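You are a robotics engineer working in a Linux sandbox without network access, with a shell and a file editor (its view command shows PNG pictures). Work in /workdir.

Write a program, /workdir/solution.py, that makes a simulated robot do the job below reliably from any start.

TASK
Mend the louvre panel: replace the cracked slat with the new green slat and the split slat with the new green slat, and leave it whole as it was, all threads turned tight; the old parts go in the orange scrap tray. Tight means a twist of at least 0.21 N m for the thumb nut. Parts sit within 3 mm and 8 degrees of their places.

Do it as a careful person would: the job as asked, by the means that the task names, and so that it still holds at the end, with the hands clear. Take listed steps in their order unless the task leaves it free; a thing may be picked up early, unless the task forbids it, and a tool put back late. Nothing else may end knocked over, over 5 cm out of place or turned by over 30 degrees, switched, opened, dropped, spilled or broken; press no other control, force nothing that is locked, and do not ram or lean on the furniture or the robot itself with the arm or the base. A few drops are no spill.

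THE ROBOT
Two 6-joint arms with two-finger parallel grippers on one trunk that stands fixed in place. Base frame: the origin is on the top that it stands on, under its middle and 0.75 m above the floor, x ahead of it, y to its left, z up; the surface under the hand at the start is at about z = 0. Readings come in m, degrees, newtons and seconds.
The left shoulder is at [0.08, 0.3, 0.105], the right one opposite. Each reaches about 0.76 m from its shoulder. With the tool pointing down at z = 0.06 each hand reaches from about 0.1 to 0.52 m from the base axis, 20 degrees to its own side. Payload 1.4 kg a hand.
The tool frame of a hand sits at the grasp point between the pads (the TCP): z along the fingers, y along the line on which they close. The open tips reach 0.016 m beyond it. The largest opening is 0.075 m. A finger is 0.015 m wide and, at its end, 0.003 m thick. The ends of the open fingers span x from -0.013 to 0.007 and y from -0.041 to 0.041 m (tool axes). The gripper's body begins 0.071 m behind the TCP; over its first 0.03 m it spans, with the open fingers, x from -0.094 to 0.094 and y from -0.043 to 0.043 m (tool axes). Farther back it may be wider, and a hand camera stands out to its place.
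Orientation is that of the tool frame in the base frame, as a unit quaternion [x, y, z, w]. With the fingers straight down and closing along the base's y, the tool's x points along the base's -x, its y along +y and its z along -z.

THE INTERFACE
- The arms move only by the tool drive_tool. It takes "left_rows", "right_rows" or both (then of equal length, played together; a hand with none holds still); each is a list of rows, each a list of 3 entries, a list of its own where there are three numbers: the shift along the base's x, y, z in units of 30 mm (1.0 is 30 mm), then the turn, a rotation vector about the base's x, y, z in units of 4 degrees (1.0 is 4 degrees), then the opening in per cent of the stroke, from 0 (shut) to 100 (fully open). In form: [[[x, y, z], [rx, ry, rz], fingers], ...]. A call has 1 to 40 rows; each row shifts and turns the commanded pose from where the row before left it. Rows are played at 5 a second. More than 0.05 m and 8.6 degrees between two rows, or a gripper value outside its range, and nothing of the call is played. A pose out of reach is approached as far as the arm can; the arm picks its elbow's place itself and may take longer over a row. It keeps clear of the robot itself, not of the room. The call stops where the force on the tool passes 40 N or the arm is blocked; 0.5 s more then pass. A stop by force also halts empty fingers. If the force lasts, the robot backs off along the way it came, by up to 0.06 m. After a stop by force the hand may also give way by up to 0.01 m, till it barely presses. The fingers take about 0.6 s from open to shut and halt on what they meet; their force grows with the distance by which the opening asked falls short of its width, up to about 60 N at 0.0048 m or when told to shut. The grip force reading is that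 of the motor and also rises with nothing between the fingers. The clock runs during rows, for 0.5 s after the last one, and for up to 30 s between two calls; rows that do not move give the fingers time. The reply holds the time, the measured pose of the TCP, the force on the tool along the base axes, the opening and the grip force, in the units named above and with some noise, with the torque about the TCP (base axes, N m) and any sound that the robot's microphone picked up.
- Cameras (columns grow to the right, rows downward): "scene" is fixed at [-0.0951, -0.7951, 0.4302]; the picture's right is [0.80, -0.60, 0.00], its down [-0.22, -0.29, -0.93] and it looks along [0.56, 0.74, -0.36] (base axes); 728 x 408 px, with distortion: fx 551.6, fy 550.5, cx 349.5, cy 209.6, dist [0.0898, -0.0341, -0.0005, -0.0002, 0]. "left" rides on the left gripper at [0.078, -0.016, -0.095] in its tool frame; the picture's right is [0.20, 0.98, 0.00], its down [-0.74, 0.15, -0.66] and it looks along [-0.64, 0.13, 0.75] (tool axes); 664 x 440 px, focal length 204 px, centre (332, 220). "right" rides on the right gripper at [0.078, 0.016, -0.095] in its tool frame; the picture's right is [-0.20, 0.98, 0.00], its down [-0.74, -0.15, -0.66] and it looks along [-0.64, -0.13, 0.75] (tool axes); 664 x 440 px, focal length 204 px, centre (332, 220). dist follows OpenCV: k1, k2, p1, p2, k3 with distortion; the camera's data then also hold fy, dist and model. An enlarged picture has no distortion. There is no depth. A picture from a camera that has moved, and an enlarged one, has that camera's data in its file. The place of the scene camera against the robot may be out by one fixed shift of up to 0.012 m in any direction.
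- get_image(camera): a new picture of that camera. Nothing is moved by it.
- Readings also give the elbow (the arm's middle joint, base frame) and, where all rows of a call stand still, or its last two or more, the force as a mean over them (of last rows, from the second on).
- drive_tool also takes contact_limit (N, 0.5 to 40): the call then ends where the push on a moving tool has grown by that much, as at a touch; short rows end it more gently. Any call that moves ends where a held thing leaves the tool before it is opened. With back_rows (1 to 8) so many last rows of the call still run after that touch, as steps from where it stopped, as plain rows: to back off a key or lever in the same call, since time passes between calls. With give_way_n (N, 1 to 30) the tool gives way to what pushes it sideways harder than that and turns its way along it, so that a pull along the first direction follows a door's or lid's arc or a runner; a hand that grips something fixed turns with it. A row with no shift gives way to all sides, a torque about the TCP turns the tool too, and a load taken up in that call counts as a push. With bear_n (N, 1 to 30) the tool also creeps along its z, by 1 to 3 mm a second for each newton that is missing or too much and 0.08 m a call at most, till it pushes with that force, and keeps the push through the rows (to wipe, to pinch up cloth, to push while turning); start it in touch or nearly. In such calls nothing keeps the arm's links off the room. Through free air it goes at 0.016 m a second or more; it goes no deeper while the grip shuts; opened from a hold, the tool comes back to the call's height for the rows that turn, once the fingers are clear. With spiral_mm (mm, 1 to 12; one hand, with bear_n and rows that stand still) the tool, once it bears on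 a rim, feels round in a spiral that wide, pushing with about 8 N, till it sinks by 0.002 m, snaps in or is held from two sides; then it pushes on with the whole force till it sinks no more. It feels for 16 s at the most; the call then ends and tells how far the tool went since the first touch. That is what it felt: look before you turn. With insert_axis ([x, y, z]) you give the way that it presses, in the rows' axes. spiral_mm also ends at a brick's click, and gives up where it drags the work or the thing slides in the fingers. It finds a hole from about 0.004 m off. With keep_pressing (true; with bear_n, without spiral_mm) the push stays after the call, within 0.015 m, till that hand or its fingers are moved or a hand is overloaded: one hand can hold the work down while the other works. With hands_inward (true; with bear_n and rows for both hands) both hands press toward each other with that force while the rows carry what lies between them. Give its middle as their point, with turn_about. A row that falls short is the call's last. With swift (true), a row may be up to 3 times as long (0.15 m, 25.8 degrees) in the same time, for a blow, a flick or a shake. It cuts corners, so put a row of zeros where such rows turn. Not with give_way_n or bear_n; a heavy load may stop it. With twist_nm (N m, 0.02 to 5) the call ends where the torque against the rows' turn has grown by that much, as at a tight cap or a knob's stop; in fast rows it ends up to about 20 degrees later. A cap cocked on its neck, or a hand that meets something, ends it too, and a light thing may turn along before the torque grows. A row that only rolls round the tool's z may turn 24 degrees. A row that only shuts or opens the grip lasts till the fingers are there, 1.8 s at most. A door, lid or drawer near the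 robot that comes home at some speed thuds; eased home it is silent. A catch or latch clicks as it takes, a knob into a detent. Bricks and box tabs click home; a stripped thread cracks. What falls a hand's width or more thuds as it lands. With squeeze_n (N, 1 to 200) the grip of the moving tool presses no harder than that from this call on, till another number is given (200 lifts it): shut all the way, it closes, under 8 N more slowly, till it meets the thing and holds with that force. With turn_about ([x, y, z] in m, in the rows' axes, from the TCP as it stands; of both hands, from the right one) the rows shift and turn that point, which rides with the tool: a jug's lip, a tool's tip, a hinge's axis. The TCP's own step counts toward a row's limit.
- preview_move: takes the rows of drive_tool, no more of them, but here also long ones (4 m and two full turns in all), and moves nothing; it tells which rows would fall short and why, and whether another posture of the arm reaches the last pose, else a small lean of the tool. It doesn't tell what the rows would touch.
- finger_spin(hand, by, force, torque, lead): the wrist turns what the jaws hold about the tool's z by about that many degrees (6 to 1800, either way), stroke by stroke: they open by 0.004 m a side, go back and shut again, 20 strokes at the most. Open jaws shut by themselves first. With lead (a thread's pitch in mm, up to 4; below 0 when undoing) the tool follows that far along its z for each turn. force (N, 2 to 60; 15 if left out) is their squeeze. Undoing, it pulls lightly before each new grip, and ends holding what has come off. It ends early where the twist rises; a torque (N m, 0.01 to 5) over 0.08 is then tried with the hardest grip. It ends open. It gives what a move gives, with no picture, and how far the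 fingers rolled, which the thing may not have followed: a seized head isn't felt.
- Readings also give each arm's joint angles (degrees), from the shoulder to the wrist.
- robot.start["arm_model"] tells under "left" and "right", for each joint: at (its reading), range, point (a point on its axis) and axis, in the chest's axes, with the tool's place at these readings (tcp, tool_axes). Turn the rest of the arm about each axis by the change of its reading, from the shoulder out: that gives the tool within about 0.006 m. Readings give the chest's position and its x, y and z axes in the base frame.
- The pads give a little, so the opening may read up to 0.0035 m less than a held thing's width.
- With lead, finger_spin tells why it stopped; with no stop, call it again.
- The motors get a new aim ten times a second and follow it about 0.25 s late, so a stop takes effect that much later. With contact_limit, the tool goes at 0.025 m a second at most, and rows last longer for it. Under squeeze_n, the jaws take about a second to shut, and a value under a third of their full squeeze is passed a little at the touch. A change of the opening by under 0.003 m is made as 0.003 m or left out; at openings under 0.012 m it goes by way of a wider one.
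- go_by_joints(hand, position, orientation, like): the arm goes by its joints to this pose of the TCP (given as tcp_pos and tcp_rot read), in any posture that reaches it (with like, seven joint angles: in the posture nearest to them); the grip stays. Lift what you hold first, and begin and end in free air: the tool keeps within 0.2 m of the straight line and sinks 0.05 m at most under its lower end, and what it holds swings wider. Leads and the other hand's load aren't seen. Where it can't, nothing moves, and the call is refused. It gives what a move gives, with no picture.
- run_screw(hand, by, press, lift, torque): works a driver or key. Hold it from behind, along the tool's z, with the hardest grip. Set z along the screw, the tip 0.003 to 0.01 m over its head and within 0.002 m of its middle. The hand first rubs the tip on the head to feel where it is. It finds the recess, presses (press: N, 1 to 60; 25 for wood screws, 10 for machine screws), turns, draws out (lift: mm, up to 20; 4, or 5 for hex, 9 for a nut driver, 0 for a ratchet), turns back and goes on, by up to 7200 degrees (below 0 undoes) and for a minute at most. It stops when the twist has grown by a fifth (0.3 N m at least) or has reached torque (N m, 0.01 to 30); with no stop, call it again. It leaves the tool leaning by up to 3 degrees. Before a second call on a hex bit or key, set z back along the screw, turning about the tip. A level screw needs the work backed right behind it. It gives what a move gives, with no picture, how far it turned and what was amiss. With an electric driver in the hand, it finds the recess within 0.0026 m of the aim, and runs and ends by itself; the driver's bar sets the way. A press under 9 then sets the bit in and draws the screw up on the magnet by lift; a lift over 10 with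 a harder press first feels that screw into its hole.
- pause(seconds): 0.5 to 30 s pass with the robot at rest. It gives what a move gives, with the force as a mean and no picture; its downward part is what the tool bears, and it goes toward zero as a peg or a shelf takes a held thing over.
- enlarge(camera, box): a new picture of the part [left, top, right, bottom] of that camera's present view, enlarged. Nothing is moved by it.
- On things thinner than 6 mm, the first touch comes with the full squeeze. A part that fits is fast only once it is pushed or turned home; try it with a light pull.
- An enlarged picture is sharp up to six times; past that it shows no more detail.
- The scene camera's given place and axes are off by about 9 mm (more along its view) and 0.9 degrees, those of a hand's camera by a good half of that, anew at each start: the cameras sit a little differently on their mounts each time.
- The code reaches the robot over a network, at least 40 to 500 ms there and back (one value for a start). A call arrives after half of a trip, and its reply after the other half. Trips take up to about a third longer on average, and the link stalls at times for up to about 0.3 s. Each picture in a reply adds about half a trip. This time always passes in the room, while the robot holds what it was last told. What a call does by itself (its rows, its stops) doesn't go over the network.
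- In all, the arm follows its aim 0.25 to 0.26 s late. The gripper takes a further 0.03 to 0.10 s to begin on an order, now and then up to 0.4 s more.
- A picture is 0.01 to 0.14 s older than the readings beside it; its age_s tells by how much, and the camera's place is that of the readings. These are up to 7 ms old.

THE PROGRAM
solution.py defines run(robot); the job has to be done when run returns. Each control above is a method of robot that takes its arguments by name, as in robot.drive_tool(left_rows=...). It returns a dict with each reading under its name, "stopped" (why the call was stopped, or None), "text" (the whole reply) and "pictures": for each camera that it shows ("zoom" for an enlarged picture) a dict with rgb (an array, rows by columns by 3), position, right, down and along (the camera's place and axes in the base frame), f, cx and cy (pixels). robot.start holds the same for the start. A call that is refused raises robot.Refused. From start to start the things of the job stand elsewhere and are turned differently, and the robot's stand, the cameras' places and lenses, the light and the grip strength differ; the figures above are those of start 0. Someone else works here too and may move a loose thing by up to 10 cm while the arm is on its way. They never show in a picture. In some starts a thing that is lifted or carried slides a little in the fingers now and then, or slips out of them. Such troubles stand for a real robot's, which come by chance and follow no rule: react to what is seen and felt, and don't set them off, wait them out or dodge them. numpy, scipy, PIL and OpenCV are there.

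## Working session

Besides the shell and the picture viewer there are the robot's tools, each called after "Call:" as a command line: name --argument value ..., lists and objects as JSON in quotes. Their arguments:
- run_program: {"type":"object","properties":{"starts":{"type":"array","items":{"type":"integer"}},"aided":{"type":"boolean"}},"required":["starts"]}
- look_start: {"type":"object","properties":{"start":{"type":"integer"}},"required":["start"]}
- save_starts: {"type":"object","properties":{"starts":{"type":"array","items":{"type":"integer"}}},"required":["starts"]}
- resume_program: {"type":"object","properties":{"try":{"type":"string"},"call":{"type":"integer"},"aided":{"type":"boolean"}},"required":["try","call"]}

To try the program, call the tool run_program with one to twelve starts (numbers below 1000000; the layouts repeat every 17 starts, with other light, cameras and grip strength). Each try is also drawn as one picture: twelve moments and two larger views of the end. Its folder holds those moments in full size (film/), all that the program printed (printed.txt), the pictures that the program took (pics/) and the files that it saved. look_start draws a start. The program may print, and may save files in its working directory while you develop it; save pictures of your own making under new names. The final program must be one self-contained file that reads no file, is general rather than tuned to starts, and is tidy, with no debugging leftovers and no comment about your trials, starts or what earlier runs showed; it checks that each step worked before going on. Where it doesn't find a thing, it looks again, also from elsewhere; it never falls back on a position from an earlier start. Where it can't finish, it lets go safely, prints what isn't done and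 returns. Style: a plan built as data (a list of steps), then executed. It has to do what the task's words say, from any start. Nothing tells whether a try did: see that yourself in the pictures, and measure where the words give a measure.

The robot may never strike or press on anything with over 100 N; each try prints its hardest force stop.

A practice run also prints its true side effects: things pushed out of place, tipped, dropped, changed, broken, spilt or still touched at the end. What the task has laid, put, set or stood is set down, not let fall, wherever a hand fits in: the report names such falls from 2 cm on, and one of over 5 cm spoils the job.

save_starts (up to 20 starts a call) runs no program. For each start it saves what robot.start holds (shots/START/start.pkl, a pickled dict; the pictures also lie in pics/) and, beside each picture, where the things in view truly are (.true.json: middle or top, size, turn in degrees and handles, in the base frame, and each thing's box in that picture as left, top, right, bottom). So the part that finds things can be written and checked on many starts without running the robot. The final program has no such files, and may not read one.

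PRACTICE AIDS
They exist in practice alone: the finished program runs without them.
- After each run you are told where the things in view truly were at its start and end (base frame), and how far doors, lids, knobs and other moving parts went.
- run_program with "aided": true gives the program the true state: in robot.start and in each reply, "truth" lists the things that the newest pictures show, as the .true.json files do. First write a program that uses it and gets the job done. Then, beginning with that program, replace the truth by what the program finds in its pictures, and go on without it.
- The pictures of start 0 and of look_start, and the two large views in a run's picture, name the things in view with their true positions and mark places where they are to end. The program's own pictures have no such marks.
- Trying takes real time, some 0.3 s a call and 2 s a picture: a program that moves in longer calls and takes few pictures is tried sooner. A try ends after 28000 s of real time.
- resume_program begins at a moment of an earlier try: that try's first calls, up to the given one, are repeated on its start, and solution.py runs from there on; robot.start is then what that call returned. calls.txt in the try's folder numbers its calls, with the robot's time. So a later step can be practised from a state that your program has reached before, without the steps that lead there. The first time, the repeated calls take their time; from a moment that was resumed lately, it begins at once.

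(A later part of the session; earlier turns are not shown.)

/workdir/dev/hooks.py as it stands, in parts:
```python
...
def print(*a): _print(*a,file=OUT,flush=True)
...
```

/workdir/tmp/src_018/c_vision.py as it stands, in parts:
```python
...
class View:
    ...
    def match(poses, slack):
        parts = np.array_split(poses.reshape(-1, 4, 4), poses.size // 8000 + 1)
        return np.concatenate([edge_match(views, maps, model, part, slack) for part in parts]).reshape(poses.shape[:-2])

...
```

```bash
cd /workdir && cat src/a_geom.py src/c_vision.py
```

```text
import copy
from collections import namedtuple
from contextlib import suppress
from itertools import islice

import cv2
import numpy as np
from scipy.optimize import least_squares
from scipy.spatial import ConvexHull
from scipy.spatial.transform import Rotation

MM = 0.001


class Failed(Exception):
    """A step could not be done."""


# ---------------------------------------------------------------- rigid motions (4 x 4 matrices)

def from_twist(v):
    """The motion for a shift and a rotation vector, or a stack of motions for rows of them."""
    v = np.array(v, float)
    T = np.tile(np.eye(4), v.shape[:-1] + (1, 1))
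    T[..., :3, :3] = Rotation.from_rotvec(v[..., 3:].copy()).as_matrix()
    T[..., :3, 3] = v[..., :3]
    return T


def to_twist(T):
    return np.r_[T[:3, 3], Rotation.from_matrix(T[:3, :3]).as_rotvec()]


def shift(x=0.0, y=0.0, z=0.0):
    return from_twist([x, y, z, 0, 0, 0])


def turn(x=0.0, y=0.0, z=0.0):
    """Rotation by a rotation vector in degrees."""
    return from_twist(np.r_[0, 0, 0, np.radians([x, y, z])])


def inv(T):
    out = np.eye(4)
    out[:3, :3] = T[:3, :3].T
    out[:3, 3] = -T[:3, :3].T @ T[:3, 3]
    return out


def apply(T, points):
    return np.asarray(points, float) @ T[:3, :3].T + T[:3, 3]


def gap(A, B):
    """Shift and rotation vector, along the base axes, that lead from pose A to pose B."""
    return np.r_[B[:3, 3] - A[:3, 3], Rotation.from_matrix(B[:3, :3] @ A[:3, :3].T).as_rotvec()]


def distance(A, B, lever=0.12):
    """The larger of the shift between two poses and what their turn does at the end of a lever."""
    step = gap(A, B)
    return max(np.linalg.norm(step[:3]), lever * np.linalg.norm(step[3:]))


def heading(T):
    return np.degrees(np.arctan2(T[1, 0], T[0, 0]))


def tilt(T):
    return np.degrees(np.arccos(np.clip(T[2, 2], -1, 1)))


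def flat(x, y, yaw=0.0, z=0.0):
    return shift(x, y, z) @ turn(z=yaw)


def level(T, z=0.0):
    return flat(T[0, 3], T[1, 3], heading(T), z)


def raised(T, height):
    return shift(z=height) @ T


def at_height(T, z):
    return raised(T, z - T[2, 3])


DOWN = turn(y=180)
UP = np.array([0.0, 0.0, 1.0])


def lean(tool):
    """How far a tool is from pointing straight down."""
    return 180 - tilt(tool)


# ---------------------------------------------------------------- convex solids

PLAIN, GREEN, ORANGE, BRASS, LID, HOLE, HAND = range(7)
GREENNESS = np.array([-0.25, 0.45, -0.45, -0.25, -0.12, np.nan, np.nan])


class Solid:
    """A convex solid: corners, face planes, and edges as (corner, corner, face, face, smooth)."""

    def __init__(self, corners, normals, offsets, edges, colour):
        self.corners, self.normals, self.offsets = corners, normals, offsets
        self.edges, self.colour = edges, colour

    def moved(self, T):
        out = copy.copy(self)
        out.corners = apply(T, self.corners)
        out.normals = self.normals @ T[:3, :3].T
        out.offsets = self.offsets + out.normals @ T[:3, 3]
        return out


def moved(solids, T):
    return [s.moved(T) for s in solids]


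def prism(outline, z, colour, smooth=False):
    """An anticlockwise outline drawn out between the heights z."""
    outline = np.array(outline, float)
    n = len(outline)
    corners = np.vstack([np.c_[outline, np.full(n, h)] for h in sorted(z)])
    along = np.roll(outline, -1, 0) - outline
    sides = np.c_[along[:, 1], -along[:, 0], np.zeros(n)] / np.linalg.norm(along, axis=1)[:, None]
    normals = np.vstack([sides, [0, 0, -1], [0, 0, 1]])
    offsets = (normals * corners[[*range(n), 0, n]]).sum(1)
    edges = []
    for i in range(n):
        j = (i + 1) % n
        edges += [(i, j, i, n, False), (n + i, n + j, i, n + 1, False), (j, n + j, i, j, smooth)]
    return Solid(corners, normals, offsets, edges, colour)


def box(x, y, z, colour=GREEN):
    (x0, x1), (y0, y1) = sorted(x), sorted(y)
    return prism([(x0, y0), (x1, y0), (x1, y1), (x0, y1)], z, colour)


def cylinder(x, y, radius, z, colour=BRASS, sides=12):
    a = np.arange(sides) * 2 * np.pi / sides
    radius = radius * 2 / (1 + np.cos(np.pi / sides))
    return prism(np.c_[x + radius * np.cos(a), y + radius * np.sin(a)], z, colour, smooth=True)


def hull(points, colour=HAND):
    points = np.array(points, float)
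    planes = np.unique(ConvexHull(points).equations.round(9), axis=0)
    return Solid(points, planes[:, :3], -planes[:, 3], [], colour)


def cast(solids, eye, rays):
    """For each ray: the depth of the first solid it meets, its index (or -1) and the normal there."""
    depth = np.full(len(rays), 9.0)
    index = np.full(len(rays), -1)
    normal = np.zeros((len(rays), 3))
    for k, solid in enumerate(solids):
        slope = rays @ solid.normals.T
        slope[np.abs(slope) < 1e-12] = 1e-12
        t = (solid.offsets - solid.normals @ eye) / slope
        entries = np.where(slope < 0, t, -1)
        enter, leave = entries.max(1), np.where(slope > 0, t, 9).min(1)
        hit = (0 < enter) & (enter < leave) & (enter < depth)
        depth[hit], index[hit], normal[hit] = enter[hit], k, solid.normals[entries[hit].argmax(1)]
    return depth, index, normal


def overlap(points, solids):
    """How deep the deepest of some points lies in the table or in one of the solids."""
    low = points[points[:, 2] < max([0] + [s.corners[:, 2].max() for s in solids])]
    return max([-points[:, 2].min()] + [(s.offsets - low @ s.normals.T).min(1).max(initial=-1) for s in solids])


def edge_points(solids, spacing):
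    """Points along the edges of solids, each with its direction, its two faces' normals and its edge's smoothness."""
    found = []
    for solid in solids:
        for a, b, f, g, smooth in solid.edges:
            start, along = solid.corners[a], solid.corners[b] - solid.corners[a]
            n = max(1, round(np.linalg.norm(along) / spacing))
            found += [(start + (i + 0.5) / n * along, along / n, solid.normals[f], solid.normals[g], smooth) for i in range(n)]
    return [np.array(column) for column in zip(*found)]


# ---------------------------------------------------------------- pictures

class View:
    """A picture of a hand camera, with the readings of its arm."""

    def __init__(self, picture, arm):
        self.arm = arm
        self.image = cv2.GaussianBlur(np.asarray(picture["rgb"], np.float32), (0, 0), 0.7)
        self.size = np.array(self.image.shape[1::-1])
        self.f, self.centre = picture["f"], np.array([picture["cx"], picture["cy"]])
        self.read = camera_pose(picture) @ inv(arm.given_mount)
        self.joints, self.opening = arm.joints, arm.opening

    @property
    def tool(self):
        return self.arm.true_pose(self.read, self.joints)

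    @property
    def camera(self):
        return self.tool @ self.arm.mount

    def pixels(self, local):
        """Pixels of points that are given in the camera's frame."""
        return local[..., :2] / np.maximum(local[..., 2:], 1e-4) * self.f + self.centre

    def rays(self, pixels):
        return np.c_[(pixels - self.centre) / self.f, np.ones(len(pixels))]

    def inside(self, local, margin=4):
        pixels = self.pixels(local)
        return (local[:, 2] > 0.02) & (pixels > margin).all(1) & (pixels < self.size - margin).all(1)

    def sample(self, pixels):
        grid = np.float32(pixels - 0.5)
        return cv2.remap(self.image, grid, None, cv2.INTER_LINEAR, borderMode=cv2.BORDER_REPLICATE)

    def hand(self):
        return moved(hand_solids(self.opening), self.tool)

    def colours(self, points, screens=()):
        """The colours at a grid of points in the room, and which of them are in sight."""
        camera = self.camera
        local = apply(inv(camera), points)
        seen = self.inside(local.reshape(-1, 3))
        rays = points.reshape(-1, 3)[seen] - camera[:3, 3]
        seen[seen] = cast(self.hand() + list(screens), camera[:3, 3], rays)[0] > 0.995
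        return self.sample(self.pixels(local)), seen.reshape(points.shape[:-1])


def camera_pose(picture):
    T = shift(*picture["position"])
    T[:3, :3] = Rotation.from_matrix(np.c_[picture["right"], picture["down"], picture["along"]]).as_matrix()
    return T


def greenness(rgb):
    return (rgb[..., 1] - rgb[..., 0]) / (rgb[..., 1] + rgb[..., 0] + 20)


def hue(rgb):
    red, green, blue = np.moveaxis(rgb, -1, 0)
    return np.degrees(np.arctan2(np.sqrt(3) * (green - blue), 2 * red - green - blue))


def table_like(rgb):
    """How far the hue lies from that of the table (degrees), and whether the colour is as full as the table's."""
    fullness = (rgb[..., 0] - rgb[..., 2]) / (rgb[..., 0] + 10)
    wood = (fullness > 0.35) & (np.abs(hue(rgb) - 35) < 12)
    if not wood.any():
        return hue(rgb), wood
    return hue(rgb) - np.median(hue(rgb)[wood]), fullness > 0.5 * np.median(fullness[wood])


def is_bare(rgb):
    off, full = table_like(rgb)
    return full & (np.abs(off) < 10)


def is_green(rgb):
    return np.clip(greenness(rgb) / 0.1, -1, 1)


def is_orange(rgb):
    off, full = table_like(rgb)
    return np.where(full & (off < -10) & (rgb[..., 0] > 60), 1.0, np.minimum(is_green(rgb), 0))


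def is_brass(rgb):
    off, full = table_like(rgb)
    return np.where(full & (off < 30), np.clip(off / 5 - 1, -1, 1), -1.0)


# ---------------------------------------------------------------- coarse search in a view from above

def search(view, look, around, reach, screens, count, cell=0.003):
    """The best places [(score, pose)] of a flat pattern that shows at each of some heights.

    tell(colours) is +1 on the thing's colour and -1 elsewhere. The pattern is a list of
    (half length in x, half length in y, expected value), each painted over the one before.
    """
    tell, patches, heights, yaws = look[:4]
    radius = int(np.hypot(*patches[0][:2]) / cell) + 1
    steps = np.arange(-int(reach / cell) - radius, int(reach / cell) + radius + 1) * cell
    x, y = np.meshgrid(around[0] + steps, around[1] + steps, indexing="ij")
    layers = [view.colours(np.dstack([x, y, np.full_like(x, height)]), screens) for height in heights]
    plan = np.float32(np.min([tell(colours) * seen for colours, seen in layers], 0))
    u, v = np.mgrid[-radius:radius + 1, -radius:radius + 1] * cell
    scores = []
    for yaw in np.radians(yaws):
        a, b = u * np.cos(yaw) + v * np.sin(yaw), v * np.cos(yaw) - u * np.sin(yaw)
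        pattern = np.zeros(u.shape, np.float32)
        for half_x, half_y, value in patches:
            pattern[(np.abs(a) <= half_x) & (np.abs(b) <= half_y)] = value
        for side in (pattern > 0, pattern < 0):
            pattern[side] /= 2 * side.sum()
        scores.append(cv2.matchTemplate(plan, pattern, cv2.TM_CCORR))
    best, best_yaw = np.max(scores, 0), np.argmax(scores, 0)
    x, y = x[radius:-radius, radius:-radius], y[radius:-radius, radius:-radius]
    found = []
    for _ in range(count):
        k = np.unravel_index(best.argmax(), best.shape)
        found.append((float(best[k]), flat(x[k], y[k], yaws[best_yaw[k]])))
        best[np.hypot(x - x[k], y - y[k]) < 0.03] = -1
    return found


# ---------------------------------------------------------------- fitting a model to the edges in pictures

def model_edges(view, solids, others, pose):
    """Points on the visible edges of a model, their pixels and normals, and the step in greenness across them."""
    to_camera = inv(view.camera) @ pose
    eye = inv(to_camera)[:3, 3]
    points, tangents, owners = [], [], []
    for k, solid in enumerate(solids):
        faces_eye = solid.normals @ eye > solid.offsets
        for a, b, f, g, smooth in solid.edges:
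            if faces_eye[f] != faces_eye[g] or (faces_eye[f] and not smooth):
                start, along = solid.corners[a], solid.corners[b] - solid.corners[a]
                length = np.linalg.norm(along) / np.linalg.norm(start + along / 2 - eye) * view.f
                n = int(np.clip(round(length / 5), 1, 150))
                points.append(start + (np.arange(n)[:, None] + 0.5) / n * along)
                tangents += [along] * n
                owners += [k] * n
    points, tangents, owners = np.vstack([np.zeros((0, 3))] + points), np.reshape(tangents, (-1, 3)), np.array(owners)
    keep = view.inside(apply(to_camera, points))
    points, tangents, owners = points[keep], tangents[keep] @ to_camera[:3, :3].T, owners[keep]
    local = apply(to_camera, points)
    pixels = view.pixels(local)
    along = tangents[:, :2] * local[:, 2:] - local[:, :2] * tangents[:, 2:]
    normals = along[:, ::-1] * [1, -1] / (np.linalg.norm(along, axis=1)[:, None] + 1e-12)

    scene = solids + moved(view.hand() + list(others), inv(pose))
    colours = np.array([s.colour for s in scene] + [PLAIN])
    (depth_a, hit_a, face_a), (depth_b, hit_b, face_b) = [
        cast(scene, eye, view.rays(pixels + 0.8 * s * normals) @ to_camera[:3, :3]) for s in both(1)]
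    slack = 1.5 * MM + 4 * local[:, 2] / view.f
    keep = ((hit_a == owners) | (hit_b == owners)) & (np.minimum(depth_a, depth_b) > local[:, 2] - slack)
    keep &= (colours[hit_a] != HAND) & (colours[hit_b] != HAND)
    keep &= (np.abs(depth_a - depth_b) > slack) | ((face_a * face_b).sum(1) < 0.85) | (colours[hit_a] != colours[hit_b])
    green_step = np.nan_to_num(GREENNESS[colours[hit_b]] - GREENNESS[colours[hit_a]])
    return points[keep], pixels[keep], normals[keep], green_step[keep]


def picture_edges(view, pixels, normals, green_step, reach):
    """Offsets and strengths of the three clearest edges across each model edge point."""
    steps = np.arange(-reach - 1.5, reach + 1.51, 0.5)
    across = pixels[:, None] + steps[None, :, None] * normals[:, None]
    along = (normals[:, ::-1] * [-1, 1])[:, None]
    profile = np.mean([view.sample(across + a * along) for a in (-1.5, 0, 1.5)], 0)
    slope = np.linalg.norm(profile[:, 2:] - profile[:, :-2], axis=2)
    before, here, after = slope[:, :-2], slope[:, 1:-1], slope[:, 2:]
    peak = (here > before) & (here >= after)
    offsets = steps[2:-2] + peak * 0.25 * (after - before) / (np.abs(2 * here - before - after) + 1e-6)
    contrast = here / np.sqrt(profile[:, 2:-2].mean(2) + 10)
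    green = np.pad(greenness(profile), ((0, 0), (2, 2)), mode="edge")
    agrees = np.clip((green[:, 8:] - green[:, :-8]) / (0.3 * green_step[:, None] + 1e-9), 0, 1)
    strength = peak * np.clip((contrast - 0.2) / 0.8, 0, 1) * np.where(green_step[:, None] != 0, agrees, 0.6)
    order = np.argsort(-strength - 1e-4 * here * peak, axis=1)[:, :3]
    return np.take_along_axis(offsets, order, 1), np.take_along_axis(strength, order, 1)


def fit(views, solids, guess, spread, others=(), reaches=(6, 3, 1.5)):
    """The pose of a model that fits the views, and the share of its edges that is found there.

    The share is that of the worst supported direction of motion, so it is low for a half match.
    spread: how far the pose may lie from the guess, along and about its own axes (mm, degrees).
    reaches: how far edges are looked for in each round (mm).
    """
    prior = np.diag(np.r_[np.array(spread[:3]) * MM, np.radians(spread[3:])] ** -2.0)
    pose, share = guess, 0.0
    for reach_mm in reaches:
        measured = []
        for view in views:
            points, pixels, normals, green_step = model_edges(view, solids, others, pose)
            keep = (green_step != 0) | (reach_mm < 5) | (np.count_nonzero(green_step) < 30)
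            if keep.sum() >= 8:
                points, pixels, normals, green_step = points[keep], pixels[keep], normals[keep], green_step[keep]
                to_camera = inv(view.camera)
                reach = max(2.5, round(reach_mm * MM * view.f / np.median(apply(to_camera @ pose, points)[:, 2])))
                telling = (green_step != 0) | (np.count_nonzero(green_step) < 30)
                measured.append((view, to_camera, reach, points, pixels, normals, telling,
                                 *picture_edges(view, pixels, normals, green_step, reach)))
        if sum(len(entry[3]) for entry in measured) < 20:
            return pose, 0.0
        for narrowing in np.geomspace(0.7, 0.15, 6):
            H, b = prior.copy(), -prior @ to_twist(inv(guess) @ pose)
            expected, found = prior.copy(), prior.copy()
            for view, to_camera, reach, points, pixels, normals, telling, offsets, strengths in measured:
                sigma = max(reach * narrowing, 0.6)
                local = apply(to_camera @ pose, points)
                misses = offsets - ((view.pixels(local) - pixels) * normals).sum(1)[:, None]
                weights = strengths / (1 + (misses / sigma) ** 2) ** 2
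                pick = np.arange(len(points)), weights.argmax(1)
                pull = np.c_[normals, -(normals * local[:, :2]).sum(1) / local[:, 2]] * view.f / local[:, 2:]
                pull = pull @ (to_camera @ pose)[:3, :3]
                J = np.c_[pull, np.cross(points, pull)]
                weight = weights[pick] / max(sigma, 1.5) ** 2
                H += J.T @ (J * weight[:, None])
                b += J.T @ (weight * misses[pick])
                near = np.abs(misses[pick]) < np.maximum(1.5, MM * view.f / local[:, 2])
                near &= telling & (strengths[pick] > 0.1)
                expected += J[telling].T @ J[telling]
                found += J[near].T @ J[near]
            pose = pose @ from_twist(np.linalg.solve(H, b))
        share = float(np.linalg.eigvals(np.linalg.solve(expected, found)).real.min())
    return pose, share


# ---------------------------------------------------------------- wide search in all six freedoms

DIRECTIONS = 8


def edge_distances(view, tell, known):
    """For each direction and pixel: how far it is to an edge beside a thing's colour that known solids do not explain."""
    blur = 0.5 + view.f / 800
    root = cv2.GaussianBlur(np.sqrt(view.image + 25), (0, 0), blur)
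    slopes = np.array([cv2.Sobel(root, cv2.CV_32F, *order) for order in ((1, 0), (0, 1))]) * 100 * blur
    dx, dy = np.take_along_axis(slopes, (slopes ** 2).sum(0).argmax(2)[None, ..., None], 3)[..., 0]
    least = max(50, 3.5 * np.percentile(np.hypot(dx, dy), 40))
    edges = cv2.Canny(np.int16(dx), np.int16(dy), least, 1.8 * least, L2gradient=True) > 0
    coloured = (tell(view.image) > 0) & (view.image.max(2) > 30)
    edges &= cv2.dilate(np.uint8(coloured), np.ones((2 * round(view.f / 70) + 1,) * 2)) > 0
    _, pixels, normals, _ = model_edges(view, list(known), (), np.eye(4))
    maps = []
    for direction in np.arange(DIRECTIONS) * np.pi / DIRECTIONS:
        along, limit = np.array([-np.sin(direction), np.cos(direction)]), np.sin(np.pi / DIRECTIONS)
        blank = np.uint8(~edges | (np.abs(dx * along[0] + dy * along[1]) > limit * np.hypot(dx, dy)))
        strokes = pixels[np.abs(normals @ along) < 1.5 * limit][:, None] + np.outer(both(4), along)
        cv2.polylines(blank, list(np.int32(strokes)), False, 1, max(5, round(view.f / 90)))
        maps.append(cv2.distanceTransform(blank, cv2.DIST_L2, 3))
    return np.array(maps)


def edge_match(views, maps, model, poses, slack):
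    """For a stack of poses: the share of a model's outline that lies within about slack of edges in the views."""
    points, tangents, first, second, smooth = model
    matched, total = 0, 1e-9
    for view, distances in zip(views, maps):
        to_camera = inv(view.camera) @ poses
        R, t = np.float32(to_camera[:, :3, :3]), np.float32(to_camera[:, :3, 3:])
        eye = -(R * t).sum(1)
        faces = [eye @ normals.T > (normals * points).sum(1) for normals in (first, second)]
        (x, y, z), (dx, dy, dz) = np.swapaxes(R @ np.float32(points.T) + t, 0, 1), np.swapaxes(R @ np.float32(tangents.T), 0, 1)
        z = np.maximum(z, 0.02)
        du, dv = dx - x / z * dz, dy - y / z * dz
        length = np.hypot(du, dv) * ((faces[0] != faces[1]) | (faces[0] & ~smooth))
        u, v = [np.clip(a / z * view.f + c, 0, n - 1).astype(int) for a, c, n in zip((x, y), view.centre, view.size)]
        k = np.round(np.arctan2(-du, dv) / np.pi * DIRECTIONS).astype(int) % DIRECTIONS
        near = 1 / (1 + (distances[k, v, u] * z / (view.f * slack)) ** 2)
        inside = (0 < u) & (u < view.size[0] - 1) & (0 < v) & (v < view.size[1] - 1)
        matched, total = matched + (length * np.where(inside, near, 0.25)).sum(1), total + length.sum(1)
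    return matched / total


def support(views, maps, solids, pose, others):
    """How much of a model's visible outline lies on edges in the views, less a third of all of it."""
    total = 0.0
    for view, distances in zip(views, maps):
        points, pixels, normals, _ = model_edges(view, solids, others, pose)
        scale = apply(inv(view.camera) @ pose, points)[:, 2] / view.f
        k = np.round(np.arctan2(normals[:, 1], normals[:, 0]) / np.pi * DIRECTIONS).astype(int) % DIRECTIONS
        miss = distances[k, np.int32(pixels[:, 1]), np.int32(pixels[:, 0])] / np.maximum(1.5, 0.6 * MM / scale)
        total += (scale * (1 / (1 + miss ** 2) - 1 / 3)).sum()
    return total


def seek(views, solids, tell, guesses, spread, others):
    """The pose of a model, anywhere near one of some guesses, with its share as in fit and its support.

    spread: how far it may lie from a guess, along and about the model's own axes (mm, degrees).
    """
    random = np.random.default_rng(0)
    maps = [edge_distances(view, tell, others) for view in views]
    model = edge_points(solids, 0.008)
    size = np.ptp(model[0], axis=0)
    wide = np.r_[np.array(spread[:3]) * MM, np.radians(spread[3:])]
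    narrow = np.minimum(wide, np.r_[np.maximum(size / 30, 2 * MM), 6 * MM / (size.sum() - size)])

    def match(poses, slack):
        parts = np.array_split(poses.reshape(-1, 4, 4), poses.size // 8000 + 1)
        return np.concatenate([edge_match(views, maps, model, part, slack) for part in parts]).reshape(poses.shape[:-2])

    fits = [(guesses[0], 0.0, 0.0)]
    for guess in guesses:
        poses = guess @ from_twist(random.normal(size=(6000, 6)) * wide)
        poses = poses[np.argsort(-match(poses, 4 * MM))[:32]]
        for scale in np.geomspace(2, 0.3, 24):
            steps = random.normal(size=(20, 6)) * narrow * scale * (random.random((20, 6)) < 0.5)
            tries = poses[:, None] @ from_twist(np.r_[np.zeros((1, 6)), steps])
            scores = match(tries, 2 * MM * scale ** 0.7)
            poses = tries[np.arange(len(tries)), scores.argmax(1)]
        tried = []
        for pose in poses[np.argsort(-scores.max(1))]:
            fresh = len(tried) < 3 and all(distance(pose, other, 0.03) > 4 * MM for other in tried)
            if fresh and overlap(apply(pose, model[0]), others) < 8 * MM:
                tried.append(pose)
                pose, share = fit(views, solids, pose, np.minimum(spread, 8), others, (3, 1.5, 1.5))
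                if overlap(apply(pose, model[0]), others) < 5 * MM:
                    fits.append((pose, share, support(views, maps, solids, pose, others)))
    print("DEV seek", [v.n for v in views], [("%.3f %.2f" % (m, s), fmt(p)) for p, s, m in sorted(fits, key=lambda entry: -entry[2])[:3]])
    return max(fits, key=lambda entry: entry[2])
```

```bash
cd /workdir && for s in 2 7 34 35 36 37 39 40 41 42 44 46; do echo "== $s"; grep -E "DEV misseat|DEV confirm \('slat|TROUBLE" runs/018_start$s/out.txt | cut -c1-130 | head -24; done | head -230
```

```text
== 2
DEV confirm ('slat', 'new 0') [-0.1 0.0 0.1 | 0.09 0.05 -0.01] 0.88
DEV confirm ('slat', 'new 1') [-0.1 0.2 -0.0 | -0.06 0.03 -0.02] 0.93
DEV confirm ('slat', 4) [-0.4 0.2 -0.0 | 0.02 0.04 -0.28] 1.00
DEV misseat ('slat', 2) [-0.1 4.0 11.8 | 0.31 -0.16 2.58]
DEV confirm ('slat', 0) [-0.1 -0.1 0.0 | 0.08 0.03 0.05] 1.00
DEV confirm ('slat', 1) [-0.2 0.1 -0.1 | -0.09 0.03 -0.01] 0.96
DEV confirm ('slat', 2) [0.3 1.2 0.2 | 0.37 0.02 0.23] 0.36
DEV confirm ('slat', 3) [0.1 -0.1 0.0 | -0.01 0.04 0.05] 1.00
DEV confirm ('slat', 4) [-0.0 -0.4 0.1 | 0.03 0.02 -0.30] 0.95
DEV confirm ('slat', 5) [0.0 0.0 0.1 | 0.10 0.03 0.02] 0.89
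TROUBLE a strip slipped out of the fingers #742
TROUBLE a strip does not go into its seat #1195
== 7
TROUBLE the fingers did not get hold of a slat #361
DEV confirm ('slat', 'new 0') [-1.0 -0.6 -0.2 | -0.13 0.04 -0.22] 0.94
TROUBLE a slat slipped out of the fingers #541
DEV confirm ('slat', 'new 1') [-0.6 -0.1 -0.0 | 0.03 0.01 -0.30] 0.87
DEV confirm ('slat', 4) [-0.3 -0.4 -0.2 | -0.32 0.01 -0.33] 0.83
DEV misseat ('slat', 5) [0.4 -2.5 12.0 | 0.43 -0.41 -2.62]
DEV confirm ('slat', 0) [-0.6 -0.1 -0.0 | 0.07 0.01 -0.03] 0.88
DEV confirm ('slat', 1) [-0.7 -0.1 -0.0 | 0.08 -0.00 -0.27] 1.00
DEV confirm ('slat', 2) [-0.1 0.2 0.0 | 0.07 -0.00 -0.01] 0.95
DEV confirm ('slat', 3) [-0.1 0.1 0.0 | 0.08 -0.01 0.09] 0.89
DEV confirm ('slat', 4) [-0.3 -0.1 0.0 | 0.13 0.00 -0.31] 0.81
DEV confirm ('slat', 5) [-0.1 -3.5 0.2 | -0.03 -0.02 -1.09] 0.25
TROUBLE a slat does not sit in its seat #838
DEV confirm ('slat', 0) [0.2 -0.1 0.0 | 0.02 -0.01 -0.02] 0.86
DEV confirm ('slat', 1) [-0.5 -0.0 -0.0 | 0.05 -0.01 -0.25] 0.83
DEV confirm ('slat', 2) [-0.2 -0.1 0.1 | 0.13 0.01 0.06] 0.95
DEV confirm ('slat', 3) [0.0 0.1 0.1 | 0.08 -0.00 0.14] 1.00
DEV confirm ('slat', 4) [-0.3 -0.1 0.0 | 0.13 0.01 -0.36] 0.93
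DEV confirm ('slat', 5) [0.6 0.3 0.1 | 0.06 -0.03 0.02] 0.91
TROUBLE a nut slipped out of the fingers #1369
== 34
DEV confirm ('slat', 'new 0') [0.3 -0.9 0.2 | 0.09 -0.02 0.28] 0.90
DEV confirm ('slat', 'new 1') [-0.4 -0.1 0.1 | 0.19 -0.00 -0.29] 0.91
DEV confirm ('slat', 4) [0.3 -0.8 0.2 | 0.16 -0.02 0.21] 0.92
TROUBLE the fingers did not get hold of a slat #699
TROUBLE the fingers did not get hold of a slat #712
DEV misseat ('slat', 3) [0.9 -3.0 11.4 | 0.15 -0.01 -2.12]
DEV confirm ('slat', 0) [-0.2 0.1 0.1 | 0.16 0.01 -0.01] 0.90
DEV confirm ('slat', 1) [-0.4 -0.0 0.1 | 0.19 0.01 -0.26] 0.92
DEV confirm ('slat', 2) [-0.3 0.0 0.0 | 0.11 0.02 -0.07] 0.84
DEV confirm ('slat', 3) [0.5 -3.1 0.3 | -0.04 -0.03 -0.03] 0.30
TROUBLE a slat does not sit in its seat #767
DEV confirm ('slat', 0) [-0.2 0.1 0.2 | 0.27 0.01 0.02] 0.96
DEV confirm ('slat', 1) [-0.4 -0.1 0.0 | 0.09 0.00 -0.29] 0.96
DEV confirm ('slat', 2) [-0.1 0.0 0.1 | 0.19 0.00 -0.01] 0.94
DEV confirm ('slat', 3) [0.6 -0.0 0.1 | 0.03 -0.02 -0.01] 0.90
DEV confirm ('slat', 4) [0.4 -0.8 0.1 | 0.03 -0.03 0.13] 0.95
DEV confirm ('slat', 5) [-0.1 0.0 0.0 | 0.05 0.01 0.01] 0.93
TROUBLE the frame does not stay in sight #1401
TROUBLE the frame does not stay in sight #1477
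TROUBLE the frame does not stay in sight #1548
== 35
TROUBLE the fingers did not get hold of a nut #225
TROUBLE the right arm met something on its way #272
TROUBLE the right arm met something on its way #286
TROUBLE the right arm met something on its way #305
TROUBLE the right arm met something on its way #324
TROUBLE the right arm met something on its way #336
== 36
DEV confirm ('slat', 'new 0') [0.1 -0.4 -0.0 | -0.09 -0.00 -0.26] 0.95
DEV confirm ('slat', 'new 1') [-0.3 -0.2 -0.1 | -0.24 0.02 -0.28] 1.00
DEV confirm ('slat', 4) [0.2 -0.6 -0.0 | -0.10 0.02 0.17] 0.93
DEV misseat ('slat', 5) [-0.5 -2.2 11.1 | 0.54 0.50 2.06]
DEV confirm ('slat', 0) [-0.2 -0.1 -0.1 | -0.16 0.03 0.04] 0.95
DEV confirm ('slat', 1) [-0.2 -0.5 -0.1 | -0.25 0.02 -0.28] 1.00
DEV confirm ('slat', 2) [-0.2 -0.2 -0.1 | -0.09 0.04 0.06] 1.00
DEV confirm ('slat', 3) [-0.3 0.3 -0.1 | -0.09 0.04 0.08] 0.93
DEV confirm ('slat', 4) [0.4 -0.3 0.0 | -0.08 0.01 0.11] 0.91
DEV confirm ('slat', 5) [0.1 -2.0 0.2 | 0.04 -0.00 0.10] 0.31
== 37
DEV confirm ('slat', 'new 0') [0.6 -0.2 0.1 | -0.02 -0.01 0.14] 1.00
DEV confirm ('slat', 'new 1') [0.4 -0.7 -0.0 | -0.29 -0.02 -0.35] 0.91
DEV confirm ('slat', 4) [0.5 -0.4 0.0 | -0.10 -0.02 -0.24] 1.00
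TROUBLE the fingers did not get hold of a slat #734
DEV misseat ('slat', 5) [1.6 -2.5 12.2 | 0.05 -0.35 -2.49]
DEV confirm ('slat', 0) [-0.2 0.2 -0.1 | -0.14 0.03 -0.02] 0.96
DEV confirm ('slat', 1) [-0.1 -0.5 -0.2 | -0.35 0.02 -0.34] 0.90
DEV confirm ('slat', 2) [-0.4 0.0 -0.1 | -0.18 0.04 0.07] 0.93
DEV confirm ('slat', 3) [-0.1 0.1 -0.1 | -0.12 0.03 0.06] 1.00
DEV confirm ('slat', 4) [0.1 -0.1 -0.1 | -0.14 -0.00 -0.26] 0.90
DEV confirm ('slat', 5) [-0.7 -0.7 -0.1 | -0.05 0.04 -0.01] 0.92
TROUBLE a strip does not go into its seat #1286
TROUBLE a nut does not go into its seat #1444
== 39
TROUBLE a slat does not go into its seat #469
DEV confirm ('slat', 'new 0') [0.6 0.3 0.2 | 0.30 -0.03 0.13] 0.84
DEV confirm ('slat', 'new 1') [0.8 0.1 0.1 | -0.06 -0.04 -0.05] 0.61
TROUBLE a slat is not to be seen in the left hand #780
TROUBLE a slat is not to be seen in the left hand #825
DEV confirm ('slat', 4) [0.6 0.2 0.1 | 0.06 -0.03 -0.07] 0.94
DEV misseat ('slat', 2) [-0.4 -1.7 11.5 | 0.66 0.23 2.14]
DEV confirm ('slat', 0) [0.2 0.5 0.1 | 0.08 -0.02 0.04] 1.00
DEV confirm ('slat', 1) [0.9 -0.0 0.1 | 0.04 -0.04 -0.05] 1.00
DEV confirm ('slat', 2) [0.7 -1.8 0.2 | 0.04 -0.01 0.33] 0.42
DEV confirm ('slat', 3) [0.4 -0.0 0.1 | 0.04 -0.03 0.11] 1.00
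DEV confirm ('slat', 4) [0.2 0.1 0.1 | 0.15 -0.03 -0.08] 1.00
DEV confirm ('slat', 5) [0.3 -0.1 0.2 | 0.24 -0.04 0.13] 0.92
== 40
DEV confirm ('slat', 'new 0') [-0.9 -0.2 -0.0 | 0.19 0.05 0.34] 0.93
DEV confirm ('slat', 'new 1') [-0.8 -0.6 -0.1 | -0.09 0.02 -0.22] 0.86
DEV confirm ('slat', 4) [-0.5 -0.1 -0.0 | 0.11 0.01 -0.02] 0.91
TROUBLE the fingers did not get hold of a slat #914
DEV misseat ('slat', 2) [-0.4 -2.1 11.4 | 0.20 0.24 2.00]
DEV confirm ('slat', 0) [-0.1 0.4 -0.0 | 0.05 0.00 -0.11] 1.00
DEV confirm ('slat', 1) [-0.7 -0.2 -0.1 | 0.02 0.01 -0.32] 0.94
DEV confirm ('slat', 2) [0.1 -2.2 0.1 | -0.02 0.00 0.00] 0.28
DEV confirm ('slat', 3) [0.0 0.2 0.0 | 0.03 0.01 0.09] 0.96
DEV confirm ('slat', 4) [-0.2 -0.2 0.1 | 0.12 0.01 -0.02] 0.94
DEV confirm ('slat', 5) [-0.1 0.1 0.2 | 0.36 -0.02 0.10] 0.90
== 41
TROUBLE a slat does not go into its seat #456
DEV confirm ('slat', 'new 0') [0.0 -0.7 -0.1 | -0.24 0.02 0.02] 1.00
DEV confirm ('slat', 'new 1') [0.7 -0.0 -0.0 | -0.26 -0.02 0.14] 0.95
DEV confirm ('slat', 4) [1.0 0.1 0.1 | -0.14 -0.05 0.13] 0.95
DEV misseat ('slat', 5) [-1.3 4.3 11.2 | 0.45 0.44 -2.51]
DEV confirm ('slat', 0) [0.2 0.1 -0.1 | -0.21 0.00 0.04] 1.00
DEV confirm ('slat', 1) [0.2 0.8 -0.0 | -0.05 0.02 0.44] 0.05
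TROUBLE a slat does not sit in its seat #873
DEV confirm ('slat', 0) [0.3 0.5 -0.1 | -0.26 -0.00 0.04] 1.00
DEV confirm ('slat', 1) [-0.4 -0.3 -0.2 | -0.31 0.01 -0.17] 1.00
DEV confirm ('slat', 2) [0.4 -0.2 -0.1 | -0.31 0.01 0.03] 1.00
DEV confirm ('slat', 3) [0.2 -0.1 -0.1 | -0.18 0.00 0.06] 0.91
DEV confirm ('slat', 4) [0.7 0.0 -0.0 | -0.23 -0.02 0.10] 0.95
DEV confirm ('slat', 5) [0.3 1.4 0.0 | 0.09 -0.05 -0.60] 0.23
TROUBLE a strip does not go into its seat #1201
TROUBLE a strip does not go into its seat #1308
TROUBLE a strip does not go into its seat #1414
TROUBLE a strip slipped out of the fingers #1447
TROUBLE a strip does not go into its seat #1564
TROUBLE a strip does not go into its seat #1677
== 42
TROUBLE a strip slipped out of the fingers #246
DEV confirm ('slat', 'new 0') [0.0 -0.3 0.0 | -0.04 -0.01 -0.25] 0.94
TROUBLE a slat slipped out of the fingers #512
DEV confirm ('slat', 'new 1') [-0.3 -0.3 -0.1 | -0.15 0.01 -0.36] 0.91
DEV confirm ('slat', 4) [-0.8 0.0 -0.1 | -0.02 0.04 -0.17] 1.00
DEV misseat ('slat', 3) [-0.4 -1.7 12.0 | 0.71 -0.00 2.58]
DEV confirm ('slat', 0) [-0.3 0.3 -0.1 | -0.02 0.02 -0.00] 1.00
DEV confirm ('slat', 1) [-0.2 -0.4 -0.1 | -0.15 0.03 -0.38] 1.00
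DEV confirm ('slat', 2) [-0.2 -0.0 -0.1 | -0.14 0.03 -0.07] 1.00
DEV confirm ('slat', 3) [-0.2 -0.0 -0.0 | -0.03 0.05 0.02] 0.89
DEV confirm ('slat', 4) [-0.6 -0.3 -0.0 | -0.01 0.03 -0.19] 1.00
DEV confirm ('slat', 5) [0.0 0.1 -0.0 | 0.01 0.01 -0.01] 1.00
TROUBLE the fingers did not get hold of a strip #1007
TROUBLE a nut slipped out of the fingers #1271
== 44
DEV confirm ('slat', 'new 0') [0.8 -0.3 -0.0 | -0.27 -0.03 -0.28] 0.87
DEV confirm ('slat', 'new 1') [-0.1 -0.2 -0.1 | -0.27 0.01 -0.35] 0.91
DEV confirm ('slat', 4) [-0.9 0.0 -0.2 | -0.16 0.05 0.08] 0.95
TROUBLE the fingers did not get hold of a slat #681
DEV misseat ('slat', 5) [-0.5 4.8 11.4 | 0.57 0.40 -2.43]
DEV confirm ('slat', 0) [-0.2 0.5 -0.1 | -0.07 0.02 -0.05] 0.96
DEV confirm ('slat', 1) [-0.1 -0.4 -0.1 | -0.32 0.01 -0.15] 0.95
DEV confirm ('slat', 2) [-0.4 0.1 -0.2 | -0.24 0.03 0.16] 1.00
DEV confirm ('slat', 3) [-0.1 -0.2 -0.2 | -0.40 0.02 0.02] 0.93
DEV confirm ('slat', 4) [-0.9 -0.4 -0.3 | -0.39 0.06 0.05] 1.00
DEV confirm ('slat', 5) [0.0 -0.1 0.1 | 0.24 0.02 0.65] 0.21
TROUBLE a strip does not go into its seat #1018
TROUBLE a strip does not go into its seat #1131
TROUBLE a strip does not go into its seat #1246
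TROUBLE a strip does not go into its seat #1360
TROUBLE a strip does not go into its seat #1473
TROUBLE a strip does not go into its seat #1584
== 46
DEV confirm ('slat', 'new 0') [-0.4 -0.2 -0.0 | 0.02 0.03 0.07] 0.95
DEV confirm ('slat', 'new 1') [-0.7 -0.0 -0.1 | -0.08 0.04 -0.30] 1.00
DEV confirm ('slat', 4) [-0.7 -0.0 -0.1 | -0.06 0.03 -0.24] 0.93
DEV misseat ('slat', 3) [-0.9 4.3 11.5 | 0.43 0.36 -2.57]
DEV confirm ('slat', 0) [-0.2 0.0 -0.0 | 0.01 0.02 0.02] 0.95
DEV confirm ('slat', 1) [-0.9 -0.0 -0.1 | -0.08 0.04 -0.28] 0.94
DEV confirm ('slat', 2) [-0.5 -0.1 -0.2 | -0.20 0.04 -0.03] 0.91
DEV confirm ('slat', 3) [0.1 0.3 0.0 | 0.06 0.02 0.33] 0.30
DEV confirm ('slat', 4) [-0.6 -0.1 -0.1 | -0.01 0.03 -0.25] 0.94
DEV confirm ('slat', 5) [-0.5 -0.2 -0.1 | -0.05 0.03 0.08] 0.94
TROUBLE a strip slipped out of the fingers #924
TROUBLE a strip slipped out of the fingers #1038
TROUBLE a strip slipped out of the fingers #1065
TROUBLE a strip slipped out of the fingers #1227
TROUBLE a strip slipped out of the fingers #1266
TROUBLE a strip lies where the fingers cannot get at it #1289
TROUBLE a strip lies where the fingers cannot get at it #1299
TROUBLE a strip lies where the fingers cannot get at it #1309
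TROUBLE a strip lies where the fingers cannot get at it #1319
```

```bash
cd /workdir && grep -nE "DEV confirm \('(strip|nut)" runs/018_start*/out.txt | sed 's/runs.018_start//; s/.out.txt//' | awk '{print $NF, $0}' | sort -n | cut -c1-110 | awk 'NR<=22'; echo; grep -hE "DEV confirm \('strip" runs/018_start*/out.txt | wc -l;  grep -A22 -n "DEV confirm ('slat', 1) \[0.2 0.8" runs/018_start41/out.txt | cut -c1-260
```

```text
0.28 42:489:DEV confirm ('strip', -1) [0.9 0.2 0.5 | -0.05 -0.24 0.34] 0.28
0.32 40:662:DEV confirm ('strip', -1) [0.7 0.2 0.4 | -0.06 -0.19 0.31] 0.32
0.32 7:548:DEV confirm ('strip', -1) [0.9 0.3 0.5 | -0.04 -0.24 0.12] 0.32
0.33 39:549:DEV confirm ('strip', -1) [0.8 0.3 0.5 | -0.05 -0.24 0.08] 0.33
0.41 36:440:DEV confirm ('strip', -1) [0.7 0.0 0.6 | -0.04 -0.23 0.13] 0.41
0.47 34:690:DEV confirm ('nut', 1) [0.2 -0.5 0.2 | -0.09 -0.11 0.17] 0.47
0.48 34:471:DEV confirm ('strip', -1) [-0.3 0.8 -0.2 | -0.05 0.12 0.15] 0.48
0.50 42:552:DEV confirm ('nut', 1) [-0.0 -0.2 -0.1 | -0.06 -0.08 0.59] 0.50
0.52 7:611:DEV confirm ('nut', 1) [-0.2 -0.7 0.2 | -0.55 -0.12 -0.16] 0.52
0.53 39:640:DEV confirm ('nut', -1) [-0.2 -0.3 0.8 | -0.43 0.14 0.01] 0.53
0.53 40:691:DEV confirm ('nut', 1) [-0.5 -0.9 0.9 | -0.49 -0.31 0.46] 0.53
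0.54 37:718:DEV confirm ('nut', -1) [0.3 -0.4 0.0 | 0.08 0.09 0.18] 0.54
0.55 2:592:DEV confirm ('nut', 1) [-0.0 -0.7 0.6 | -0.09 -0.23 -0.18] 0.55
0.55 36:476:DEV confirm ('nut', 1) [0.2 -0.3 -0.4 | 0.14 -0.16 -0.49] 0.55
0.55 37:644:DEV confirm ('nut', 1) [-0.2 -0.5 -0.1 | -0.11 -0.07 0.44] 0.55
0.55 40:759:DEV confirm ('nut', -1) [-0.0 -0.7 1.3 | -0.23 0.25 0.41] 0.55
0.56 36:555:DEV confirm ('nut', -1) [0.3 -0.8 0.7 | -0.05 0.08 -0.28] 0.56
0.56 7:676:DEV confirm ('nut', -1) [0.1 -0.7 1.2 | -0.37 0.21 -0.18] 0.56
0.58 42:621:DEV confirm ('nut', -1) [0.1 -0.8 1.0 | -0.27 0.23 0.38] 0.58
0.59 2:511:DEV confirm ('strip', -1) [0.3 0.3 0.3 | -0.09 0.04 -0.15] 0.59
0.59 34:762:DEV confirm ('nut', -1) [-0.2 -0.8 0.4 | -0.25 0.02 -0.52] 0.59
0.61 39:574:DEV confirm ('nut', 1) [0.1 -0.4 0.6 | -0.64 -0.13 -0.50] 0.61

87
335:DEV confirm ('slat', 1) [0.2 0.8 -0.0 | -0.05 0.02 0.44] 0.05
336-> look_for ('slat', 1) #864
337-> locate ('slat', 1) #864
338-   fit [866, 869, 872] 41 [333.5 -168.0 -0.5 | -0.04 0.23 -12.17] moved [-0.5 1.3 -0.5 | -0.06 0.22 0.29] 0.54
339-DEV seek [867, 870, 873] [('0.043 0.55', '[322.1 -227.7 16.3 | -48.94 5.47 -11.45]'), ('0.032 0.38', '[322.2 -225.2 17.1 | -57.63 6.97 -10.67]'), ('0.008 0.22', '[321.9 -224.2 36.7 | 37.69 -4.00 -11.63]')]
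340-  located ('slat', 1) [322.1 -227.7 16.3 | 0.87 0.11 -12.31] in frame [1.3 -60.8 16.7 | 0.91 -0.02 -0.13] []
341-TROUBLE a slat does not sit in its seat #873
342-   fit [875] 41 [333.3 -169.4 -1.0 | -0.27 0.22 -12.30] moved [0.1 -1.5 -1.0 | -0.30 0.19 -0.13] 0.90
343-   fit [876] 3 [312.5 -266.6 20.4 | -0.53 0.24 -12.26] moved [0.3 0.5 -0.1 | -0.26 -0.00 0.04] 1.00
344-DEV confirm ('slat', 0) [0.3 0.5 -0.1 | -0.26 -0.00 0.04] 1.00
345-> choose_grip right ('slat', 1) #876
346-  grip ('[-15.0 -12.7 15.1 | 40.00 -0.00 -0.00]', 0.016, 0) part [322.1 -227.7 16.3 | 0.87 0.11 -12.31]
347-> pick_up right ('slat', 1) #876
348-> choose_grip right ('slat', 1) #876
349-  grip ('[-15.0 -12.7 15.1 | 40.00 -0.00 -0.00]', 0.016, 0) part [322.1 -227.7 16.3 | 0.87 0.11 -12.31]
350-   fit [879, 881] 3 [319.9 -226.7 17.3 | -0.39 0.49 -12.26] moved [-2.4 0.5 1.0 | -1.29 0.24 0.04] 0.51
351-DEV seek [879, 881] [('0.038 1.00', '[320.1 -227.2 18.0 | -0.51 -0.69 -12.98]'), ('0.036 1.00', '[320.0 -227.2 18.2 | -0.48 -0.50 -12.86]'), ('0.036 0.73', '[317.9 -226.6 17.9 | -0.46 -0.49 -12.84]')]
352-   fit [879, 883] 3 [319.3 -228.3 21.3 | -1.34 -0.04 -12.40] moved [-0.5 -1.3 3.3 | -0.89 0.54 0.59] 0.83
353-DEV gripped [-0.1 -0.3 -1.0 | -0.32 0.20 -0.42] 0.0051
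354-> put_in ('slat', 1) #892
355-   fit [896, 895] 3 [327.6 13.8 92.7 | 16.86 165.09 59.79] moved [-1.6 -0.2 3.4 | -0.01 0.76 -0.21] 1.00
356-DEV in hand [-0.1 0.0 -1.0 | -0.00 0.20 -0.00] -> [-1.7 -0.2 2.5 | -0.01 0.96 -0.21] 1.00
357-   fit [899] 41 [333.0 -169.1 -2.3 | -0.28 0.52 -12.36] moved [-0.4 0.3 -2.3 | -0.33 0.49 -0.05] 0.74
```

```bash
cd /workdir && cat > dev/variants.py <<'E'
import re,glob,sys
run=sys.argv[1]
for f in sorted(glob.glob(f'runs/{run}_start*/out.txt')):
    L=open(f).read().split('\n'); s=f.split('start')[1].split('/')[0]
    cur=None; v=0; out=[]; step=''
    for l in L:
        if l.startswith('=== step'): step=l.split()[2]; v=0
        if l.startswith('DEV variant'): v=int(l.split()[2])
        if l.startswith('> put_in'):
            cur=[step,v,l.split('#')[0][9:].strip(),[]]; out.append(cur)
        m=re.match(r'DEV seat \[(\S+) (\S+) (\S+) \| (\S+) (\S+) (\S+)\]',l)
        if m and cur:
            z=float(m.group(3))
            if not cur[3] or cur[3][-1]!=z: cur[3].append(z)
        if l.startswith('TROUBLE') and cur: cur[3].append(l[8:30]); cur=None
    for c in out:
        if sys.argv[2] in c[2]: print(s,c[0],'v',c[1],c[2],' '.join(str(x) for x in c[3]))
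E
python3 dev/variants.py 018 strip | cut -c1-170
```

```text
2 15 v 0 ('strip', 1) 11.8 11.3 11.6 11.5 10.9 11.1 11.0 10.6 11.1 -0.1
2 16 v 2 ('strip', 1) 22.5 22.2 22.1 21.9 22.0 22.2 22.1 22.0 21.9 21.7 7.8 0.6
2 17 v 0 ('strip', 1) 21.2 21.0 8.5 -0.7
2 18 v 1 ('strip', 1) 21.7 21.4 5.1 -0.4
2 19 v 0 ('strip', -1) 14.1 1.1
2 20 v 2 ('strip', -1) 23.7 23.5 23.7 23.8 23.5 23.1 23.0 23.1 5.8 5.7 5.9 5.8 a strip does not go in
2 20 v 2 ('strip', -1) 15.5 5.8 1.2
2 21 v 0 ('strip', -1) 14.1 6.9 1.0
2 22 v 1 ('strip', -1) 22.8 8.6 0.6
2 23 v 0 ('strip', -1) 4.4
34 15 v 0 ('strip', 1) 22.1 22.0 21.9 0.6
34 16 v 0 ('strip', 1) 22.3 21.7 21.3 21.4 0.5
34 17 v 1 ('strip', 1) 0.1
34 18 v 2 ('strip', 1) 22.3 12.7 12.1 11.8 7.3 21.7 9.7 0.1
34 19 v 0 ('strip', -1) 10.4 0.5
34 20 v 0 ('strip', -1) -0.9
34 21 v 1 ('strip', -1) 5.1 0.8
34 22 v 2 ('strip', -1) 8.7 3.1 0.2
34 23 v 0 ('strip', -1) 6.0
36 15 v 0 ('strip', 1) 1.4
36 16 v 1 ('strip', 1) 5.8 -0.6
36 17 v 2 ('strip', 1) 11.0 -0.6
36 18 v 0 ('strip', 1) 6.3 -1.2
36 19 v 0 ('strip', -1) 5.3 5.2 -0.2
36 20 v 1 ('strip', -1) 0.2
36 21 v 2 ('strip', -1) 5.8 0.3
36 22 v 0 ('strip', -1) 0.1
36 23 v 0 ('strip', -1) 11.6
37 15 v 0 ('strip', 1) 21.8 -0.4
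37 16 v 1 ('strip', 1) 20.6 20.7 20.5 20.3 20.2 -0.9
37 17 v 2 ('strip', 1) -0.9
37 18 v 0 ('strip', 1) -0.2
37 19 v 0 ('strip', -1) 1.3
37 20 v 1 ('strip', -1) 23.6 23.5 23.2 23.1 22.9 22.8 22.6 22.7 22.8 13.0 9.5 3.4 1.4
37 21 v 2 ('strip', -1) 10.1 5.9 5.6 5.4 10.1 5.5 5.4 22.0 9.7 -0.1
37 22 v 0 ('strip', -1) 8.3 5.4 0.2
37 23 v 0 ('strip', -1) 21.6 22.2 21.6 a strip does not go in
37 23 v 0 ('strip', -1) 8.1 0.1
39 15 v 0 ('strip', 1) -0.1
39 16 v 2 ('strip', 1) 21.6 0.2
39 17 v 0 ('strip', 1) 5.4 0.7
39 18 v 1 ('strip', 1) -0.6
39 19 v 0 ('strip', -1) 6.0 5.9 0.9
39 20 v 2 ('strip', -1) 6.0 0.4
39 21 v 0 ('strip', -1) -0.0
39 22 v 1 ('strip', -1) 5.2 5.5 5.4 -0.1
39 23 v 0 ('strip', -1) 7.2
40 15 v 0 ('strip', 1) -0.6
40 16 v 0 ('strip', 1) 20.9 21.0 20.8 -0.7
40 17 v 1 ('strip', 1) -1.5
40 18 v 2 ('strip', 1) -1.1
40 19 v 0 ('strip', -1) 12.1 2.4 13.6 10.6 2.0
40 20 v 0 ('strip', -1) 7.6 7.5 7.4 2.0
40 21 v 1 ('strip', -1) 12.1 2.1 2.0 2.2 12.0 4.3 1.9
40 22 v 2 ('strip', -1) 1.8
40 23 v 0 ('strip', -1) 10.3
41 15 v 0 ('strip', 1) 0.3
41 16 v 0 ('strip', 1) -0.4
41 17 v 1 ('strip', 1) -0.0
41 18 v 2 ('strip', 1) 6.7 0.5
41 19 v 0 ('strip', -1) 23.9 23.8 13.8 12.0 8.9 8.3 8.2 12.5 10.8 9.6 7.6 7.5 a strip does not go in
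41 19 v 0 ('strip', -1) 14.3 11.6 10.5 8.7 8.6 11.1 8.5 8.4 8.1 12.6 10.7 7.7 7.6 7.5 a strip does not go in
41 19 v 0 ('strip', -1) 14.2 13.0 10.4 9.0 11.9 9.7 9.0 8.9 23.3 23.6 9.4 a strip does not go in
41 19 v 0 ('strip', -1) 15.6 14.3 11.3 8.7 8.5 11.9 10.0 8.9 8.6 12.1 10.3 7.9 7.0 6.9 a strip does not go in
41 19 v 0 ('strip', -1) 24.1 13.5 10.4 9.0 8.6 12.5 9.6 8.6 8.5 8.6 12.4 8.3 7.6 7.5 a strip does not go in
42 15 v 0 ('strip', 1) 0.1
42 16 v 2 ('strip', 1) -0.2
42 17 v 0 ('strip', 1) 21.9 21.7 21.8 21.7 0.0
42 18 v 1 ('strip', 1) 8.8 -0.2 the fingers did not ge
42 19 v 0 ('strip', -1) 8.9 0.6
42 20 v 2 ('strip', -1) 5.7 0.4
42 21 v 0 ('strip', -1) 0.6
42 22 v 1 ('strip', -1) 1.0
42 23 v 0 ('strip', -1) 9.3
44 15 v 0 ('strip', 1) -0.6
44 16 v 0 ('strip', 1) -0.8
44 17 v 1 ('strip', 1) 21.0 21.1 21.0 -0.8
44 18 v 2 ('strip', 1) -0.3
44 19 v 0 ('strip', -1) 12.1 10.0 7.7 7.3 7.2 11.3 9.1 7.9 7.6 10.5 9.2 7.1 7.2 a strip does not go in
44 19 v 0 ('strip', -1) 11.7 9.7 7.3 7.1 7.0 13.1 12.1 7.4 7.8 7.6 13.3 12.5 9.8 7.5 7.3 a strip does not go in
44 19 v 0 ('strip', -1) 7.8 7.5 7.4 7.3 7.2 11.6 7.9 7.0 6.9 12.4 11.8 8.5 7.7 7.6 a strip does not go in
44 19 v 0 ('strip', -1) 12.7 10.9 8.4 7.0 6.9 11.2 10.2 7.7 7.5 11.2 9.3 7.0 7.1 7.0 a strip does not go in
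44 19 v 0 ('strip', -1) 11.7 8.3 7.1 7.2 7.1 23.0 12.3 7.7 7.6 7.5 12.3 11.4 9.8 7.0 6.9 a strip does not go in
44 19 v 0 ('strip', -1) 23.3 12.7 9.3 7.9 8.0 12.9 11.7 10.1 7.4 7.3 12.5 10.2 7.3 7.2 6.9 a strip does not go in
46 15 v 0 ('strip', 1) 1.1
46 16 v 1 ('strip', 1) 0.3
46 17 v 2 ('strip', 1) 2.2 1.4
46 18 v 0 ('strip', 1) 0.8
46 19 v 0 ('strip', -1) a strip slipped out of
46 19 v 0 ('strip', -1) a strip slipped out of
46 19 v 0 ('strip', -1) 13.1 6.6 6.7 1.9
46 20 v 1 ('strip', -1) 6.5 0.8
46 21 v 2 ('strip', -1) 9.1 1.3
46 22 v 0 ('strip', -1) a strip slipped out of
46 22 v 0 ('strip', -1) a strip slipped out of
7 15 v 0 ('strip', 1) 2.2 2.1 2.2 1.8
7 16 v 0 ('strip', 1) 21.6 21.5 11.2 5.6 9.1 -1.2
7 17 v 1 ('strip', 1) -0.1
7 18 v 2 ('strip', 1) 0.0
7 19 v 0 ('strip', -1) 9.8 1.5
7 20 v 0 ('strip', -1) 1.3
7 21 v 1 ('strip', -1) 23.5 23.4 23.6 23.7 12.6 1.5
7 22 v 2 ('strip', -1) 6.2 0.8
7 23 v 0 ('strip', -1) 7.0 a nut slipped out of t
```

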